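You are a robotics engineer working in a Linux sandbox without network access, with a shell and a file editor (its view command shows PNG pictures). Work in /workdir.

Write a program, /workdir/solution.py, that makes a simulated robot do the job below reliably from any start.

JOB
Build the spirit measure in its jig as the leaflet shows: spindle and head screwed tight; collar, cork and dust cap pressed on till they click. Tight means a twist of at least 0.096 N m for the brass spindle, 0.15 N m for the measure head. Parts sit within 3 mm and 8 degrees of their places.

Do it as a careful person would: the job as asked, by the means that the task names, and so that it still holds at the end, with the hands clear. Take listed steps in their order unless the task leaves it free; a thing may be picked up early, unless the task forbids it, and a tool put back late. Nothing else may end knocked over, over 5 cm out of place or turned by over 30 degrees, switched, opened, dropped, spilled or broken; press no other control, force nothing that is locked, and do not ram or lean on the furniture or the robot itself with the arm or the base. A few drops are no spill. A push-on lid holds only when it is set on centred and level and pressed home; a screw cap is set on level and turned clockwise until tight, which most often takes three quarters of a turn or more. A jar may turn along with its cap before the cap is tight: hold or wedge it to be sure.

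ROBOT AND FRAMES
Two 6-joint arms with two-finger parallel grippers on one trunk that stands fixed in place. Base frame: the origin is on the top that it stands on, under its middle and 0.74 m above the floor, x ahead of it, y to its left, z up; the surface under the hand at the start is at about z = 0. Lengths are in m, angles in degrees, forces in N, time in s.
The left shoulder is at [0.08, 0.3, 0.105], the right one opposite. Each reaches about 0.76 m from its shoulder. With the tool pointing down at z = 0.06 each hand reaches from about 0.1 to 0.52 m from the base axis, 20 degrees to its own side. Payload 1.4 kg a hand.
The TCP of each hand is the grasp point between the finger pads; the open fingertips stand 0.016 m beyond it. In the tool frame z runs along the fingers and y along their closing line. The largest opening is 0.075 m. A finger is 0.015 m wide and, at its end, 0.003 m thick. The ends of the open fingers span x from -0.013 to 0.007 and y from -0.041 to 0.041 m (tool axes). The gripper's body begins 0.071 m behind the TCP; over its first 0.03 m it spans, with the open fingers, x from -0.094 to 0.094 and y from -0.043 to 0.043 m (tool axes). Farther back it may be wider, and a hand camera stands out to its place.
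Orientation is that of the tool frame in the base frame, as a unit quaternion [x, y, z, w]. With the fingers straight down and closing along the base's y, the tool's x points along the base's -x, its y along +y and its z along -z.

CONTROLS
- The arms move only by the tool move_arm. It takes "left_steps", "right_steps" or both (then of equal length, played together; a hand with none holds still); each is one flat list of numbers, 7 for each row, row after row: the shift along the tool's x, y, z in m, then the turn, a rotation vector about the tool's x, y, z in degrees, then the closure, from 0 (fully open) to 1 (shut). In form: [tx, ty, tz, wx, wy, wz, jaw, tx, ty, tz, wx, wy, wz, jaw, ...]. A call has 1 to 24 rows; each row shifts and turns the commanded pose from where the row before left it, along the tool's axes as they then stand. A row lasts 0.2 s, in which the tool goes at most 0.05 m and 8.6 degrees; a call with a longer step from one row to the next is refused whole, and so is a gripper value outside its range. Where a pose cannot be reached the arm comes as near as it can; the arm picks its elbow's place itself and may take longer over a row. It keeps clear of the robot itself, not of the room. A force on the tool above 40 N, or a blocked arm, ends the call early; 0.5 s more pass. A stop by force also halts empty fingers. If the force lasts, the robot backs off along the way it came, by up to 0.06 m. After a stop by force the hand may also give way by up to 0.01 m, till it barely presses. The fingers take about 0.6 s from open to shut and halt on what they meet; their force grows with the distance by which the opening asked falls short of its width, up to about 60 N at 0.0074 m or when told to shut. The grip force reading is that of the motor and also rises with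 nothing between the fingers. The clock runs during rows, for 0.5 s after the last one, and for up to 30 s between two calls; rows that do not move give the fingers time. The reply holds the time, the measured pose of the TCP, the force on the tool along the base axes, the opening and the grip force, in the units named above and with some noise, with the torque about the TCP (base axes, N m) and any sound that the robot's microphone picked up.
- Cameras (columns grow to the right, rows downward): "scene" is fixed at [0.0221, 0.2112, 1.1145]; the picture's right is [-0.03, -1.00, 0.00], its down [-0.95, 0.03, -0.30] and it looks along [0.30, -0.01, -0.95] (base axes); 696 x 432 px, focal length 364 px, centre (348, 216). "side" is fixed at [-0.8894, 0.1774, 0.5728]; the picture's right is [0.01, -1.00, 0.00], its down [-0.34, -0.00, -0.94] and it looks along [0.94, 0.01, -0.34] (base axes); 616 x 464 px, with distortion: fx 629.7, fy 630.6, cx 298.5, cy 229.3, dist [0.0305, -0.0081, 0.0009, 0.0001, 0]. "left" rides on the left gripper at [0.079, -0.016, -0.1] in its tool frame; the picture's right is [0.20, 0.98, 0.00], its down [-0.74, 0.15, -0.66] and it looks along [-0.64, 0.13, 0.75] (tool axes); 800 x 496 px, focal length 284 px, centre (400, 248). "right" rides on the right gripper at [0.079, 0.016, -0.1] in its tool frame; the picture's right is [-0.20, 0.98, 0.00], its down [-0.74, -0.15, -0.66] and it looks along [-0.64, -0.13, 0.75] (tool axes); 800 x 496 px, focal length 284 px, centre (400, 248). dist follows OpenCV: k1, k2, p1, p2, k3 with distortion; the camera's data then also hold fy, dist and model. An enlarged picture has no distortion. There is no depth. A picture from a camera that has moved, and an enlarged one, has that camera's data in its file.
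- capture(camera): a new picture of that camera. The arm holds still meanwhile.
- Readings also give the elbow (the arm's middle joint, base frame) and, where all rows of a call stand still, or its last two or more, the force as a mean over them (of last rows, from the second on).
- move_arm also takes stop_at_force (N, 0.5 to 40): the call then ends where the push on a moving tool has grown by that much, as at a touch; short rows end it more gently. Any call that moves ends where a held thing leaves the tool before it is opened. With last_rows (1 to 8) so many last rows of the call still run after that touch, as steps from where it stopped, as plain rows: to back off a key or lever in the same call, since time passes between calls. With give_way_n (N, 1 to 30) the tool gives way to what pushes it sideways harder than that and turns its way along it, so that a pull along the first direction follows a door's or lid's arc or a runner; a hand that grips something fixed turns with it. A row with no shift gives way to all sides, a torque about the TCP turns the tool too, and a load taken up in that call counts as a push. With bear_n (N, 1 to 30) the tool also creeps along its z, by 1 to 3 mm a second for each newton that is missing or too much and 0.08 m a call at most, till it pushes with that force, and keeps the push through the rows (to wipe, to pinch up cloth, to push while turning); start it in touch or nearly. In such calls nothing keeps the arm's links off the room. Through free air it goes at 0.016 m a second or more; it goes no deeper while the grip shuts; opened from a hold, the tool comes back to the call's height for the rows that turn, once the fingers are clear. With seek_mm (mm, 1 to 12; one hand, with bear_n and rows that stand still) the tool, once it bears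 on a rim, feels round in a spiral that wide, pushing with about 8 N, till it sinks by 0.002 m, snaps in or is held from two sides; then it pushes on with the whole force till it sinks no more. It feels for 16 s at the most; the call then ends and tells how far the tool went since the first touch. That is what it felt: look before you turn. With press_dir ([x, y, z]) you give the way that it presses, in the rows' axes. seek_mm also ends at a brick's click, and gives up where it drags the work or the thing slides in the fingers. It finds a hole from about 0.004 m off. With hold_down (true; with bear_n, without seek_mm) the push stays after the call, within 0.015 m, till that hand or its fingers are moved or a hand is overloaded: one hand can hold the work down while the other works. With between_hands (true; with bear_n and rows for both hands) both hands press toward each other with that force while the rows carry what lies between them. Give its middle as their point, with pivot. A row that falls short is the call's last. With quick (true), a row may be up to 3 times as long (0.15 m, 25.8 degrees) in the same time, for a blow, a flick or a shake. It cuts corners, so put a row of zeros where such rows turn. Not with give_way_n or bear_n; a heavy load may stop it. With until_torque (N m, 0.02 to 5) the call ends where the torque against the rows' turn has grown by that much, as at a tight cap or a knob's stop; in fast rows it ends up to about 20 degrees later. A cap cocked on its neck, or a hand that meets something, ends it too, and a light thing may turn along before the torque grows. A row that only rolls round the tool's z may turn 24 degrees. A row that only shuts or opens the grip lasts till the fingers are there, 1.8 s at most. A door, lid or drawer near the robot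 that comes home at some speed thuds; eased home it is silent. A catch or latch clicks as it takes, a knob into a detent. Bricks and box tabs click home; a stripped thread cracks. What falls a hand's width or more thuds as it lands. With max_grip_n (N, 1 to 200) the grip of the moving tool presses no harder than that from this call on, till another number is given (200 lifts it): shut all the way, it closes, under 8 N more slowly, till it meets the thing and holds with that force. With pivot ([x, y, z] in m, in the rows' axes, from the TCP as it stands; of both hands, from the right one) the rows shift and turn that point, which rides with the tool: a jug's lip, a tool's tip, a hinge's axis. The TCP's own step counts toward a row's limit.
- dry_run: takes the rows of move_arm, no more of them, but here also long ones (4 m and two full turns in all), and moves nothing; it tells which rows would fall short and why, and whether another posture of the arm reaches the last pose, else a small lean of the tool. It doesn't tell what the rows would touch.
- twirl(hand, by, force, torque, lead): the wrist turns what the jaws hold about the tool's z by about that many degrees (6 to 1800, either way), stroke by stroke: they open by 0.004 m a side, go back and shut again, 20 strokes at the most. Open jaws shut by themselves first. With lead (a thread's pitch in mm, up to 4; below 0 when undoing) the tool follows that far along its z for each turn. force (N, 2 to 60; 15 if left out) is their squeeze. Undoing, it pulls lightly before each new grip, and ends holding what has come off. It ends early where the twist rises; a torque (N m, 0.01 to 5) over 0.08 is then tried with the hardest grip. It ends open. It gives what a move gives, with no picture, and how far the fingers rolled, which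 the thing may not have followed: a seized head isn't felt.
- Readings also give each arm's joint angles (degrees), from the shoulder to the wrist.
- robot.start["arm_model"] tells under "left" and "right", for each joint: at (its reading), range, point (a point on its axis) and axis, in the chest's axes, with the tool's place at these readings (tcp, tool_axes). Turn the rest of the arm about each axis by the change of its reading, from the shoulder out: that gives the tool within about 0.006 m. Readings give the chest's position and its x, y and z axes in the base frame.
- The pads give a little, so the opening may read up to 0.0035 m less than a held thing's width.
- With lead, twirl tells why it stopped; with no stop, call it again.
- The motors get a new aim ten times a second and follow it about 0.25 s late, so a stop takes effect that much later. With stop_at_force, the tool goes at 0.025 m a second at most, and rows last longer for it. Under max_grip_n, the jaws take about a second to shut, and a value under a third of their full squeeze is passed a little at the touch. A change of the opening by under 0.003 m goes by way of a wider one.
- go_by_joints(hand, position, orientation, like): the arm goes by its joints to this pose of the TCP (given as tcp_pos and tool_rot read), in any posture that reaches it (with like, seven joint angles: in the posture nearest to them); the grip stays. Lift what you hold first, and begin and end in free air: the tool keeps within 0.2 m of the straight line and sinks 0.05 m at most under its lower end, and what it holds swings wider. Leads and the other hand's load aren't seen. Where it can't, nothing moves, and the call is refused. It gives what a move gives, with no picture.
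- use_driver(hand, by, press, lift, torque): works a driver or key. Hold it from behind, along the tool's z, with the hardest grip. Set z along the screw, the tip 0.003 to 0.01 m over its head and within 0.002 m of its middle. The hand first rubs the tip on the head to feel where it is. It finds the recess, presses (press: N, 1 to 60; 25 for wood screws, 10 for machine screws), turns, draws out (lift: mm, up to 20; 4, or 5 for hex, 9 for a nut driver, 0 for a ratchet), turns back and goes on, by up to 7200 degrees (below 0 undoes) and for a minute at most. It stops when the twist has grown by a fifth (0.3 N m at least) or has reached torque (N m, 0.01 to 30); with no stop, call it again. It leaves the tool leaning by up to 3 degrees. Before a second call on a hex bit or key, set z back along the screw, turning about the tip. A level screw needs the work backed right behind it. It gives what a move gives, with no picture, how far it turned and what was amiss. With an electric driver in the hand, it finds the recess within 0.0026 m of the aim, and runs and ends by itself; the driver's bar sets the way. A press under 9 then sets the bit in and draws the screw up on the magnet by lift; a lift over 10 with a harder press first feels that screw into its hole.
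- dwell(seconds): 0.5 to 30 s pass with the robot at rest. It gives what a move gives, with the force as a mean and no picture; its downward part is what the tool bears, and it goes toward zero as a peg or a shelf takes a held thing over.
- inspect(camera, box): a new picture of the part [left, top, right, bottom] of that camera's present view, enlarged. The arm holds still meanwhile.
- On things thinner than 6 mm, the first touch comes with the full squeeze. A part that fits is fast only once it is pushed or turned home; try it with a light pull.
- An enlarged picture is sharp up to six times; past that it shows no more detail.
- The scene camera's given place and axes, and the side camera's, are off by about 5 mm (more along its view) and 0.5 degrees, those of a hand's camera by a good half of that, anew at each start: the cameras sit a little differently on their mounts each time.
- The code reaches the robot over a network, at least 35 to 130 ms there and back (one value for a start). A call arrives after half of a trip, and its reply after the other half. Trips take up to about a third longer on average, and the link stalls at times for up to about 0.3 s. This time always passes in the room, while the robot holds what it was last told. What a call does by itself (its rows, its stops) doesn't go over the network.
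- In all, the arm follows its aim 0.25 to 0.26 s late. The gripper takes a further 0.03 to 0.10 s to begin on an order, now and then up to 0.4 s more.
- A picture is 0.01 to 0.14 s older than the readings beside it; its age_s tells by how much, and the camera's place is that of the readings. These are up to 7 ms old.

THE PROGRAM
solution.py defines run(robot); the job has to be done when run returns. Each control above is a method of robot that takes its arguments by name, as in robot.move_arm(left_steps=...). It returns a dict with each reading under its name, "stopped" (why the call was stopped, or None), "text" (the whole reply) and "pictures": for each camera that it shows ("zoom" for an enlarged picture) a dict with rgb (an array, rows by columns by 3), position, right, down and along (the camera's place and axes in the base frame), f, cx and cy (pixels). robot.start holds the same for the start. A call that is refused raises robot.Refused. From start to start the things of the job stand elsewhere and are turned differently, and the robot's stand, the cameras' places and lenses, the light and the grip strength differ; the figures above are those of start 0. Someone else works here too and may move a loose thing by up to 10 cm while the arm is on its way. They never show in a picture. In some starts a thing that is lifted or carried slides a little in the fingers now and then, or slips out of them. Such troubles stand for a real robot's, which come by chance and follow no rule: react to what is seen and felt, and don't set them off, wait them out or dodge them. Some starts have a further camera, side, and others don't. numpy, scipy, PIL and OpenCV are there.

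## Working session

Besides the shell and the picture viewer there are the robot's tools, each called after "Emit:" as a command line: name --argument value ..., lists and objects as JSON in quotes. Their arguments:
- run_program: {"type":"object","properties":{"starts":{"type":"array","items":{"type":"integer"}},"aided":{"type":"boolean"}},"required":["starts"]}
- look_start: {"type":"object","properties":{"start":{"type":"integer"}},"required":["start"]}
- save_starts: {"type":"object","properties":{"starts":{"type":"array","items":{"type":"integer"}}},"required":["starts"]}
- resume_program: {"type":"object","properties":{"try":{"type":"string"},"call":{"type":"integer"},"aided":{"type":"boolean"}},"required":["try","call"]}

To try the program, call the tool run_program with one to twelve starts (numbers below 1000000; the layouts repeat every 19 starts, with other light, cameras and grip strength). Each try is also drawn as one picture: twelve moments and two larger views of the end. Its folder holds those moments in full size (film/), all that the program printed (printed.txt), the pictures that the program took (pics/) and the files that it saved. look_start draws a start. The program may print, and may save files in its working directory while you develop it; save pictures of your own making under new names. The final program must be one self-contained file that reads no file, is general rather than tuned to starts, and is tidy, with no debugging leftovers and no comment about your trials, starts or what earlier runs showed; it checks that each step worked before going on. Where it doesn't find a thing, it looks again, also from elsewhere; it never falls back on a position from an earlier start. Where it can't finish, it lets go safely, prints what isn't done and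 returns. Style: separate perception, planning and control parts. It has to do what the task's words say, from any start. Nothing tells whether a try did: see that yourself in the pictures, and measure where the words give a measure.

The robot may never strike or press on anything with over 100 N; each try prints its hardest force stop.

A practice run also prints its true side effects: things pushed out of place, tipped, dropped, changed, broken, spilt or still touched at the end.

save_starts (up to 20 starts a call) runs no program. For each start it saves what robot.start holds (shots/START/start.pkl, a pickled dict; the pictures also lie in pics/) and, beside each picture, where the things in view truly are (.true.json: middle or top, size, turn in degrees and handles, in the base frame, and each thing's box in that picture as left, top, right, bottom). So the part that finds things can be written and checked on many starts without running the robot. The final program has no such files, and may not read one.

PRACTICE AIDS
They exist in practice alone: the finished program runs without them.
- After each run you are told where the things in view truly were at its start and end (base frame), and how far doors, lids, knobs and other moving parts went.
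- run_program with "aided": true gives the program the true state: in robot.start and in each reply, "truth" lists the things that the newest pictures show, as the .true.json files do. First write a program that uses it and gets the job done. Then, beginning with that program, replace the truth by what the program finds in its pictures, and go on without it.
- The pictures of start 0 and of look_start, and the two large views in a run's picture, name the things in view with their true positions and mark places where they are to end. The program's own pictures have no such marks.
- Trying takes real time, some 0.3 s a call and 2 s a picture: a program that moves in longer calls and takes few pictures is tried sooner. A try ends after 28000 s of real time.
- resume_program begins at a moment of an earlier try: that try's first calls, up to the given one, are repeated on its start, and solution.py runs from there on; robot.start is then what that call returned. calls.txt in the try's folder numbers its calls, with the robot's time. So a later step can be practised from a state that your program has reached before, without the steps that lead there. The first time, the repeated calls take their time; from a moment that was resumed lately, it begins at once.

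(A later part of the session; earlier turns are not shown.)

```bash
cd /workdir && wc -l sol/*.py tmp/dev.py tmp/run_b.py && cat mk.sh
```

```text
   91 sol/a_base.py
  109 sol/b_shapes.py
  263 sol/c_things.py
  184 sol/d_edges.py
  160 sol/e_find.py
   55 sol/f_jig.py
   77 sol/g_calib.py
  219 sol/h_plan.py
  140 sol/i_carry.py
  237 sol/j_arm.py
  104 sol/l_survey.py
   89 sol/m_eyes.py
  193 sol/n_hands.py
   33 tmp/dev.py
   42 tmp/run_b.py
 1996 total
#!/bin/sh
# usage: mk.sh extra files...   builds a development solution.py
cd /workdir; cat sol/[a-y]_*.py tmp/dev.py "$@" > solution.py; python -c "import ast;ast.parse(open('solution.py').read())"
```

```bash
cd /workdir && cat sol/a_base.py sol/b_shapes.py sol/c_things.py
```

```text
"""Builds the spirit measure in its jig.

The file has four parts: what is known of the things and the robot, perception, planning and
control. Lengths are in metres and angles in radians unless a name or a comment says otherwise.
"""
from dataclasses import dataclass

import cv2
import numpy as np
from scipy.linalg import block_diag
from scipy.optimize import least_squares, linear_sum_assignment
from scipy.spatial.transform import Rotation

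MM = 1e-3
DEG = np.pi / 180
UP = np.array([0.0, 0.0, 1.0])


class Failure(Exception):
    """A step that did not work."""


# ======================================================================================
# Geometry
# ======================================================================================

def rot_x(a):
    c, s = np.cos(a), np.sin(a)
    return np.array([[1, 0, 0], [0, c, -s], [0, s, c]])


def rot_y(a):
    c, s = np.cos(a), np.sin(a)
    return np.array([[c, 0, s], [0, 1, 0], [-s, 0, c]])


def rot_z(a):
    c, s = np.cos(a), np.sin(a)
    return np.array([[c, -s, 0], [s, c, 0], [0, 0, 1]])


def frame(rotation=None, position=(0, 0, 0)):
    pose = np.eye(4)
    if rotation is not None:
        pose[:3, :3] = rotation
    pose[:3, 3] = position
    return pose


def upright(position, yaw=0.0):
    return frame(rot_z(yaw), position)


def inverse(pose):
    back = pose[:3, :3].T
    return frame(back, -back @ pose[:3, 3])


def apply(pose, points):
    return np.asarray(points) @ pose[:3, :3].T + pose[:3, 3]


def shifted(pose, shift):
    return frame(pose[:3, :3], pose[:3, 3] + shift)


def twist(x):
    """The pose made of a shift x[:3] and a rotation vector x[3:]."""
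    return frame(cv2.Rodrigues(np.array(x[3:6], float))[0], x[:3])


def untwist(pose):
    return np.r_[pose[:3, 3], Rotation.from_matrix(pose[:3, :3]).as_rotvec()]


def unit(v):
    return v / np.maximum(np.linalg.norm(v, axis=-1, keepdims=True), 1e-12)


def wrap(angle, period=2 * np.pi):
    return (angle + period / 2) % period - period / 2


def yaw_of(pose):
    return np.arctan2(pose[1, 0], pose[0, 0])


def lean_of(pose):
    """The angle between a pose's z and the vertical."""
    return np.arccos(np.clip(pose[2, 2], -1, 1))


class Shape:
    """A solid of revolution about z with an optional cross bar along x.

    The profile lists (radius, height, material of the face that follows) in mm, from the middle
    of the foot outward, up and back in. The bar is (half length, half width, bottom, top) in mm.
    creases numbers those corners of the profile that show as lines within one material, and
    roughness tells by how many mm the outline in a picture may lie outside or inside the profile's.
    """
    CELL = 0.1 * MM

    def __init__(self, profile, bar=None, creases=(), roughness=0.1):
        self.corners = np.array([p[:2] for p in profile], float) * MM
        self.materials = [p[2] for p in profile]
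        self.creases, self.roughness = creases, roughness * MM
        self.bar = None if bar is None else np.array(bar, float) * MM
        self.radius, self.height = self.corners.max(0)
        self.extent = self.radius if bar is None else self.bar[0]
        if bar is not None:
            x, y, bottom, top = self.bar
            self._bar_body = Prism([(x, y, bottom), (-x, y, bottom), (-x, -y, bottom), (x, -y, bottom)],
                                   UP * (top - bottom))
        along = unit(np.roll(self.corners, -1, 0) - self.corners)
        self.normals = np.stack([along[:, 1], -along[:, 0]], 1)
        cells = np.round(self.corners / self.CELL).astype(np.int32) + [0, 4]
        solid = np.zeros((cells[:, 1].max() + 5, cells[:, 0].max() + 5), np.uint8)
        cv2.fillPoly(solid, [cells], 1)
        self.core = cv2.erode(solid, np.ones((5, 5), np.uint8)) > 0

    def contains(self, points):
        rows = np.clip(points[..., 2] / self.CELL + 4.5, 0, self.core.shape[0] - 1).astype(int)
        radii = np.hypot(points[..., 0], points[..., 1]) / self.CELL + 0.5
        inside = self.core[rows, np.minimum(radii, self.core.shape[1] - 1).astype(int)]
        if self.bar is not None:
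            half_length, half_width, bottom, top = self.bar + np.array([-1, -1, 1, -1]) * 0.2 * MM
            inside |= ((abs(points[..., 0]) < half_length) & (abs(points[..., 1]) < half_width)
                       & (points[..., 2] > bottom) & (points[..., 2] < top))
        return inside

    def outline(self, eye, spacing=1.0 * MM):
        """Points of the contours seen from the eye, with their tangents and outward directions."""
        pieces = self._rims(eye, spacing) + self._limbs(eye, spacing)
        if self.bar is not None:
            pieces += self._bar_body.edges(eye, 1.5 * spacing)
        return [np.vstack(column) for column in zip(*pieces)]

    def _rims(self, eye, spacing):
        pieces = []
        for i, (r, z) in enumerate(self.corners):
            before, after = self.normals[i - 1], self.normals[i]
            if r < 1 * MM:
                continue
            phi = np.linspace(0, 2 * np.pi, int(2 * np.pi * r / spacing), endpoint=False)
            out = np.stack([np.cos(phi), np.sin(phi), 0 * phi], 1)
            points = out * r + UP * z
            facing = [((out * n[0] + UP * n[1]) * unit(eye - points)).sum(1) for n in (before, after)]
            convex = before[0] * after[1] - before[1] * after[0] > 0.01
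            keep = convex & (facing[0] * facing[1] < 0)
            if self.materials[i - 1] != self.materials[i] or i in self.creases:
                keep |= (facing[0] > 0.1) & (facing[1] > 0.1)
            mean = before + after
            pieces.append((points[keep], np.cross(UP, out)[keep], (out * mean[0] + UP * mean[1])[keep]))
        return pieces

    def _limbs(self, eye, spacing):
        pieces = []
        for a, b, (nr, nz) in zip(self.corners, np.roll(self.corners, -1, 0), self.normals):
            count = int(np.linalg.norm(b - a) / spacing)
            if nr < 0.8 or count < 2:
                continue
            cosine = (a[0] - nz * (eye[2] - a[1]) / nr) / max(np.hypot(eye[0], eye[1]), 1e-6)
            if abs(cosine) >= 1:
                continue
            for side in (-1, 1):
                phi = np.arctan2(eye[1], eye[0]) + side * np.arccos(cosine)
                out = np.array([np.cos(phi), np.sin(phi), 0])
                pieces.append(segment(out * a[0] + UP * a[1], out * b[0] + UP * b[1], out, count))
        return pieces


def segment(a, b, outward, count):
    """Evenly spread outline points between a and b."""
    t = (np.arange(count)[:, None] + 0.5) / count
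    return a + (b - a) * t, np.tile(unit(b - a), (count, 1)), np.tile(outward, (count, 1))


class Prism:
    """A convex polygon swept along a vector."""

    def __init__(self, polygon, sweep):
        polygon = np.array(polygon, float)
        count, middle = len(polygon), polygon.mean(0) + sweep / 2
        following = np.roll(polygon, -1, 0)
        sides = unit(np.cross(following - polygon, sweep))
        sides *= np.sign(((polygon - middle) * sides).sum(1))[:, None]
        ends = np.tile(unit(sweep), (count, 1))
        self.starts = np.vstack([polygon, polygon + sweep, polygon])
        self.ends = np.vstack([following, following + sweep, polygon + sweep])
        self.normals = np.stack([np.vstack([sides, sides, sides]), np.vstack([-ends, ends, np.roll(sides, 1, 0)])])

    def edges(self, eye, spacing, creases=False):
        """The edges of its silhouette, and with creases also those between two faces in view."""
        facing = (self.normals * unit(eye - self.starts)).sum(2)
        keep = (facing.prod(0) < 0) | (creases & (facing.min(0) > 0.15))
        pieces = []
        for a, b, outward in zip(self.starts[keep], self.ends[keep], self.normals.sum(0)[keep]):
            pieces.append(segment(a + 0.12 * (b - a), b - 0.12 * (b - a), outward,
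                                  max(1, int(np.linalg.norm(b - a) / spacing))))
        return pieces

def ring(material, inner, outer, height, bevel, inner_bevel):
    return Shape([(r, z, material) for r, z in (
        (inner + inner_bevel, 0), (outer - bevel, 0), (outer, bevel), (outer, height - bevel),
        (outer - bevel, height), (inner + inner_bevel, height), (inner, height - inner_bevel),
        (inner, inner_bevel))])


def faces(material, *corners):
    return [(r, z, material) for r, z in corners]


SHAPES = {
    'push bar': Shape(faces('black', (0, 0), (11.2, 0), (12, .8), (12, 13.2), (11.2, 14))
                      + faces('steel', (6.5, 14), (6.5, 39.3), (5.8, 40), (2.9, 40), (2.9, 48.2), (2.1, 49), (0, 49)),
                      bar=(46, 5, 0, 8)),
    'return spring': Shape(faces('steel', (8, .2), (8.6, .2), (9.4, 1.2), (9.4, 16.8), (8.6, 17.8), (8, 17.8), (7.2, 16.8), (7.2, 1.2)),
                           roughness=0.35),
    'chrome housing': Shape(faces('chrome', (7.1, 0), (23, 0), (24, 1), (24, 6.6), (24, 19.85), (22.85, 21), (21.65, 21),
                                  (20.65, 20), (20.65, 7.9), (8.1, 7.9), (7.1, 6.9)), creases=(3, 4, 6, 7, 8, 9, 10)),
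    'brass spindle': Shape(faces('brass', (0, 0), (8.2, 0), (9, .8), (9, 9.2), (8.2, 10), (6, 10), (6, 43.2),
                                 (5.2, 44), (2.9, 44), (2.9, 52.2), (2.1, 53), (0, 53))),
    'red seal': ring('red', 14, 20, 5, .7, 1.2),
    'sight tube': ring('glass', 17.6, 20, 34, .7, .2),
    'green seal': ring('green', 6.7, 20, 5, .8, 1.1),
    'measure head': Shape(faces('black', (0, 0), (21.2, 0), (22, .8), (22, 11.2), (21.2, 12), (9, 12), (9, 23.4),
                                (8.2, 24.2), (6.5, 24.2), (6.5, 51.6), (5.9, 52.2))
                          + faces('steel', (5, 52.2), (5, 61.4), (4.4, 62), (0, 62))),
    'copper collar': ring('copper', 9.65, 19, 12, 1, .9),
    'tapered cork': Shape(faces('cork', (7.1, 0), (11.4, 0), (12, .6), (10, 27.4), (9.4, 28), (7.1, 28))),
    'dust cap': Shape(faces('yellow', (0, 0), (7.4, 0), (8, .6), (8, 13.2), (7.2, 14), (0, 14))),
}
REST_HEIGHT = 12 * MM


@dataclass(frozen=True)
class Step:
    """How one part goes into the jig. Heights are those of its foot over the table, in mm."""
    action: str
    guide: str       # the part whose axis it follows
    entry: float     # where it first meets a close fit
    seat: float
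    width: float     # between the fingers
    grip: float      # the fingertips' height over its foot
    tilts: tuple     # of the tool, in degrees, best first
    twist: float = 0.0


STEPS = {
    'push bar': Step('set', 'jig', 31.3, 20, 13, 18, (10, 0, 20, 30)),
    'return spring': Step('set', 'push bar', 60, 34, 19, 4, (10, 0, 20, 30)),
    'chrome housing': Step('set', 'push bar', 60, 52, 48, 5, (10, 0, 20, 30)),
    'brass spindle': Step('screw', 'push bar', 69, 60, 12, 22, (5, 12, 20, 28), 0.096),
    'red seal': Step('let in', 'chrome housing', 73, 60, 40, 1.0, (10, 20, 0)),
    'sight tube': Step('set', 'chrome housing', 73, 65, 40, 14, (10, 0, 20, 30)),
    'green seal': Step('set', 'brass spindle', 104, 99, 40, 1.0, (10, 20, 0)),
    'measure head': Step('screw', 'brass spindle', 113, 104, 44, 2.5, (8, 15, 22, 30), 0.15),
    'copper collar': Step('press', 'measure head', 128, 116, 38, 3.5, (12, 18, 24, 30)),
    'tapered cork': Step('press', 'measure head', 156, 128, 23.3, 5, (12, 18, 24, 30)),
    'dust cap': Step('press', 'measure head', 166, 156, 16, 4, (12, 18, 24, 30)),
}


class Jig:
    """The jig: a rounded plate with four bolts, and a block with four lugs and the pin on it."""
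    roughness = 0.05 * MM
    HALF = np.array([65, 40]) * MM
    THICKNESS = 6 * MM
    ROUNDING = 1.9 * MM
    BOLT = np.array([55.1, 30.05, 9.1]) * MM
    BOLT_RADIUS = 5.1 * MM
    BLOCK = np.array([42, 15, 20.25]) * MM
    LUG_X = np.array([27.15, 36.85]) * MM
    LUG_Y = np.array([5.6, 7.3, 11.85]) * MM
    LUG_Z = np.array([27.5, 30]) * MM
    PIN = np.array([4, 2.8, 30.1, 31.25]) * MM
    TOP = 31 * MM

    def __init__(self, near_edges=False):
        """The plate's near edges merge with its shadow, so they are left out unless asked for."""
        self.near_edges, level = near_edges, self.BLOCK[2]
        corners = [np.array([x, y, 1]) for x in (-1, 1) for y in (-1, 1)]
        hexagon = np.array([rot_z(k * np.pi / 3)[:, 0] for k in range(6)]) * self.BOLT_RADIUS
        self.bolts = [Prism(hexagon + self.BOLT * c, UP * (self.THICKNESS - self.BOLT[2])) for c in corners]
        (inner, bevel, outer), (shoulder, top) = self.LUG_Y, self.LUG_Z
        section = np.array([(self.LUG_X[0], y, z) for y, z in (
            (inner, level), (outer, level), (outer, top), (bevel, top), (inner, shoulder))])
        self.lugs = [Prism(section * c, c * [np.ptp(self.LUG_X), 0, 0]) for c in corners]
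        radius, tip, shoulder, top = self.PIN / MM
        self.pin = Shape(faces('steel', (0, level / MM), (radius, level / MM), (radius, shoulder), (tip, top), (0, top)))

    def contains(self, points):
        x, y, z = np.moveaxis(points, -1, 0)
        x, y, margin = abs(x), abs(y), 0.3 * MM
        block = (x < self.BLOCK[0]) & (y < self.BLOCK[1]) & (z < self.BLOCK[2] - margin)
        lug = ((x > self.LUG_X[0] + margin) & (x < self.LUG_X[1] - margin) & (y < self.LUG_Y[2] - margin)
               & (z < self.LUG_Z[1] - margin) & (y - margin > np.interp(z, self.LUG_Z, self.LUG_Y[:2])))
        return block | lug | self.pin.contains(points)

    def outline(self, eye, spacing=1.0 * MM):
        pieces = [self.pin.outline(eye, 0.6 * spacing)]
        for k in range(4):
            out = rot_z(k * np.pi / 2)[:, 0]
            along, distance, half = np.cross(UP, out), self.HALF[k % 2], self.HALF[1 - k % 2] - 3 * MM
            near = eye @ out > distance
            core = out * (distance - self.ROUNDING) + UP * (self.ROUNDING if near else self.THICKNESS - self.ROUNDING)
            normal = unit(np.cross(along, eye - core))
            normal *= np.sign(normal @ out)
            middle = core + normal * self.ROUNDING
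            if self.near_edges or not near:
                pieces.append(segment(middle - along * half, middle + along * half, normal, int(half / spacing)))
        for bolt in self.bolts:
            pieces += bolt.edges(eye, 1.5 * spacing)
        for lug in self.lugs:
            pieces += lug.edges(eye, 2.0 * spacing, creases=True)
        return [np.vstack(column) for column in zip(*pieces)]


class Fingers:
    """The two finger blades in the tool frame, for a given opening."""
    EDGE = 6.5 * MM
    TIP = 14.5 * MM
    BACK = np.array([0, 27.1, 45, 58, 67, 72, 82]) * MM
    WIDTH = np.array([13.6, 36.5, 52, 75, 108, 108, 108]) * MM
    THICKNESS = np.array([3.03, 7.75, 15.2, 20.6, 24.3, 26.4, 30]) * MM

    def __init__(self, opening):
        self.half = opening / 2

    def contains(self, points, margin=0.8 * MM):
        back, across, out = self.TIP - points[..., 2], self.EDGE - points[..., 0], abs(points[..., 1]) - self.half
        return ((back > -margin) & (across > -margin) & (out > -margin)
                & (across < np.interp(back, self.BACK, self.WIDTH) + 3 * margin)
                & (out < np.interp(back, self.BACK, self.THICKNESS) + margin))


class FingerEdges(Fingers):
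    """Those edges of the blades that the hand's own camera sees against the room."""
    roughness = 0.01 * MM

    def contains(self, points, margin=0.0):
        return np.zeros(points.shape[:-1], bool)

    def outline(self, eye, spacing=1.0 * MM):
        pieces = []
        for side in (-1, 1):
            def point(across, out, back):
                return np.array([self.EDGE - across, side * (self.half + out), self.TIP - back])
            outward = np.array([0, side, 0.0])
            ridge = [point(0, self.THICKNESS[k], self.BACK[k]) for k in range(3)]
            heel = point(self.WIDTH[0], 0, 0)
            pieces += [segment(ridge[0], ridge[1], outward, 20), segment(ridge[1], ridge[2], outward, 14),
                       segment(heel, point(43 * MM, 1.3 * MM, 35 * MM), -outward, 20),
                       segment(point(3 * MM, 0, 0), point(11 * MM, 0, 0), -outward, 8),
                       segment(point(0, 0.8 * MM, 0), point(0, 2.2 * MM, 0), UP, 4)]
        return [np.vstack(column) for column in zip(*pieces)]


class Group:
    """Several (shape, pose) bodies taken as one rigid body."""
    roughness = 0.05 * MM

    def __init__(self, bodies):
        self.bodies = list(bodies)

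    def contains(self, points):
        return np.any([shape.contains(apply(inverse(pose), points)) for shape, pose in self.bodies], 0)

    def outline(self, eye, spacing=1.0 * MM):
        pieces = []
        for shape, pose in self.bodies:
            points, tangents, outward = shape.outline(apply(inverse(pose), eye), spacing)
            pieces.append((apply(pose, points), tangents @ pose[:3, :3].T, outward @ pose[:3, :3].T))
        return [np.vstack(column) for column in zip(*pieces)]


# ======================================================================================
# The arms' kinematics. Joints: yaw, shoulder, elbow, wrist pitch, wrist yaw, roll.
# ======================================================================================

SIDES = {'left': 1.0, 'right': -1.0}
LINKS = np.array([[0.02, 0, 0], [0, 0, 0.264], [-0.06, 0, 0.245], [0, 0, 0.0736], [0, 0, 0], [0.044, 0, 0.1667]])
TURNS = (rot_z, rot_y, rot_y, rot_y, rot_x, rot_z)
AXES = (2, 1, 1, 1, 0, 2)
LOWEST = np.array([-143, -83, 26, -84, -84, -113]) * DEG
HIGHEST = np.array([143, 113, 170, 84, 84, 113]) * DEG
MASSES = np.array([0, 1.24, 0.85, 0.46, 0.35, 0.9])
MASS_CENTRES = np.array([[0, 0, 0], [0, 0, 0.13], [-0.055, 0, 0.12], [-0.02, 0, 0.06], [0, 0, 0], [0.01, 0, 0.08]])
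STIFFNESS = np.array([49, 49, 48, 5.4, 6.7, 4.0])
FULL_OPENING = 75 * MM
FINGERTIP = 16 * MM


def arm_base(hand):
    return np.array([0.06, 0.3 * SIDES[hand], 0.105])


def tool_pose(position, heading, tilt):
    """A pose whose fingers close level and lean from straight down toward the heading."""
    return frame(rot_z(heading) @ rot_y(np.pi - tilt), position)


def heading_and_tilt(pose):
    heading = np.arctan2(-pose[0, 1], pose[1, 1])
    return heading, np.arctan2(pose[:3, 2] @ rot_z(heading)[:, 0], -pose[2, 2])


class Chain:
    """An arm at given joint angles: its joints' places and axes, and the tool's pose."""

    def __init__(self, hand, joints):
        rotation, point = np.eye(3), arm_base(hand)
        self.points, self.axes, self.centres = np.zeros((3, 6, 3))
        for k in range(6):
            rotation = rotation @ TURNS[k](joints[k])
            self.points[k], self.axes[k] = point, rotation[:, AXES[k]]
            self.centres[k] = point + rotation @ MASS_CENTRES[k]
            point = point + rotation @ LINKS[k]
        self.tool = frame(rotation, point)

    def jacobian(self, point=None):
        point = self.tool[:3, 3] if point is None else point
        return np.hstack([np.cross(self.axes, point - self.points), self.axes]).T

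    def gravity_torques(self):
        mass = np.cumsum(MASSES[::-1])[::-1, None]
        moment = np.cumsum((MASSES[:, None] * self.centres)[::-1], 0)[::-1]
        return (np.cross(moment - mass * self.points, -9.81 * UP) * self.axes).sum(1)


def joints_for(hand, pose):
    """The joint angles that put the tool at the pose, or None if it is too far or too near."""
    wrist = pose[:3, 3] - pose[:3, :3] @ LINKS[5] - arm_base(hand)
    yaw = np.arctan2(wrist[1], wrist[0])
    turn = rot_z(-yaw) @ pose[:3, :3]
    pitch = np.arctan2(turn[0, 2], turn[2, 2]) % (2 * np.pi)
    x = np.hypot(wrist[0], wrist[1]) - LINKS[0, 0] - LINKS[3, 2] * np.sin(pitch)
    z = wrist[2] - LINKS[3, 2] * np.cos(pitch)
    upper, fore = LINKS[1, 2], np.linalg.norm(LINKS[2])
    cosine = (x * x + z * z - upper ** 2 - fore ** 2) / (2 * upper * fore)
    if abs(cosine) > 1:
        return None
    bend = np.arccos(cosine)
    shoulder = np.arctan2(x, z) - np.arctan2(fore * np.sin(bend), upper + fore * cosine)
    elbow = bend + np.arctan2(-LINKS[2, 0], LINKS[2, 2])
    return np.array([yaw, shoulder, elbow, pitch - shoulder - elbow, -np.arcsin(turn[1, 2]),
                     np.arctan2(turn[1, 0], turn[1, 1])])


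def read_pose(hand, reading):
    return frame(Rotation.from_quat(reading[hand + '_tool_rot']).as_matrix(), reading[hand + '_tcp_pos'])


def read_joints(hand, reading):
    """The motors' angles, sharpened by the tool pose that is read along with them."""
    q, side = np.radians(reading[hand + '_joint angles']), SIDES[hand]
    joints = np.array([-side * q[0], q[1], q[3], q[4], -side * (q[5] - np.pi / 2), -side * q[6]])
    chain, pose = Chain(hand, joints), read_pose(hand, reading)
    weights = np.repeat([1 / (0.1 * MM), 1 / 6e-4], 3)
    miss = np.r_[pose[:3, 3] - chain.tool[:3, 3], untwist(pose @ inverse(chain.tool))[3:]]
    system = np.vstack([chain.jacobian() * weights[:, None], np.eye(6) / 5e-4])
    return joints + np.linalg.lstsq(system, np.r_[miss * weights, np.zeros(6)], rcond=None)[0]
```

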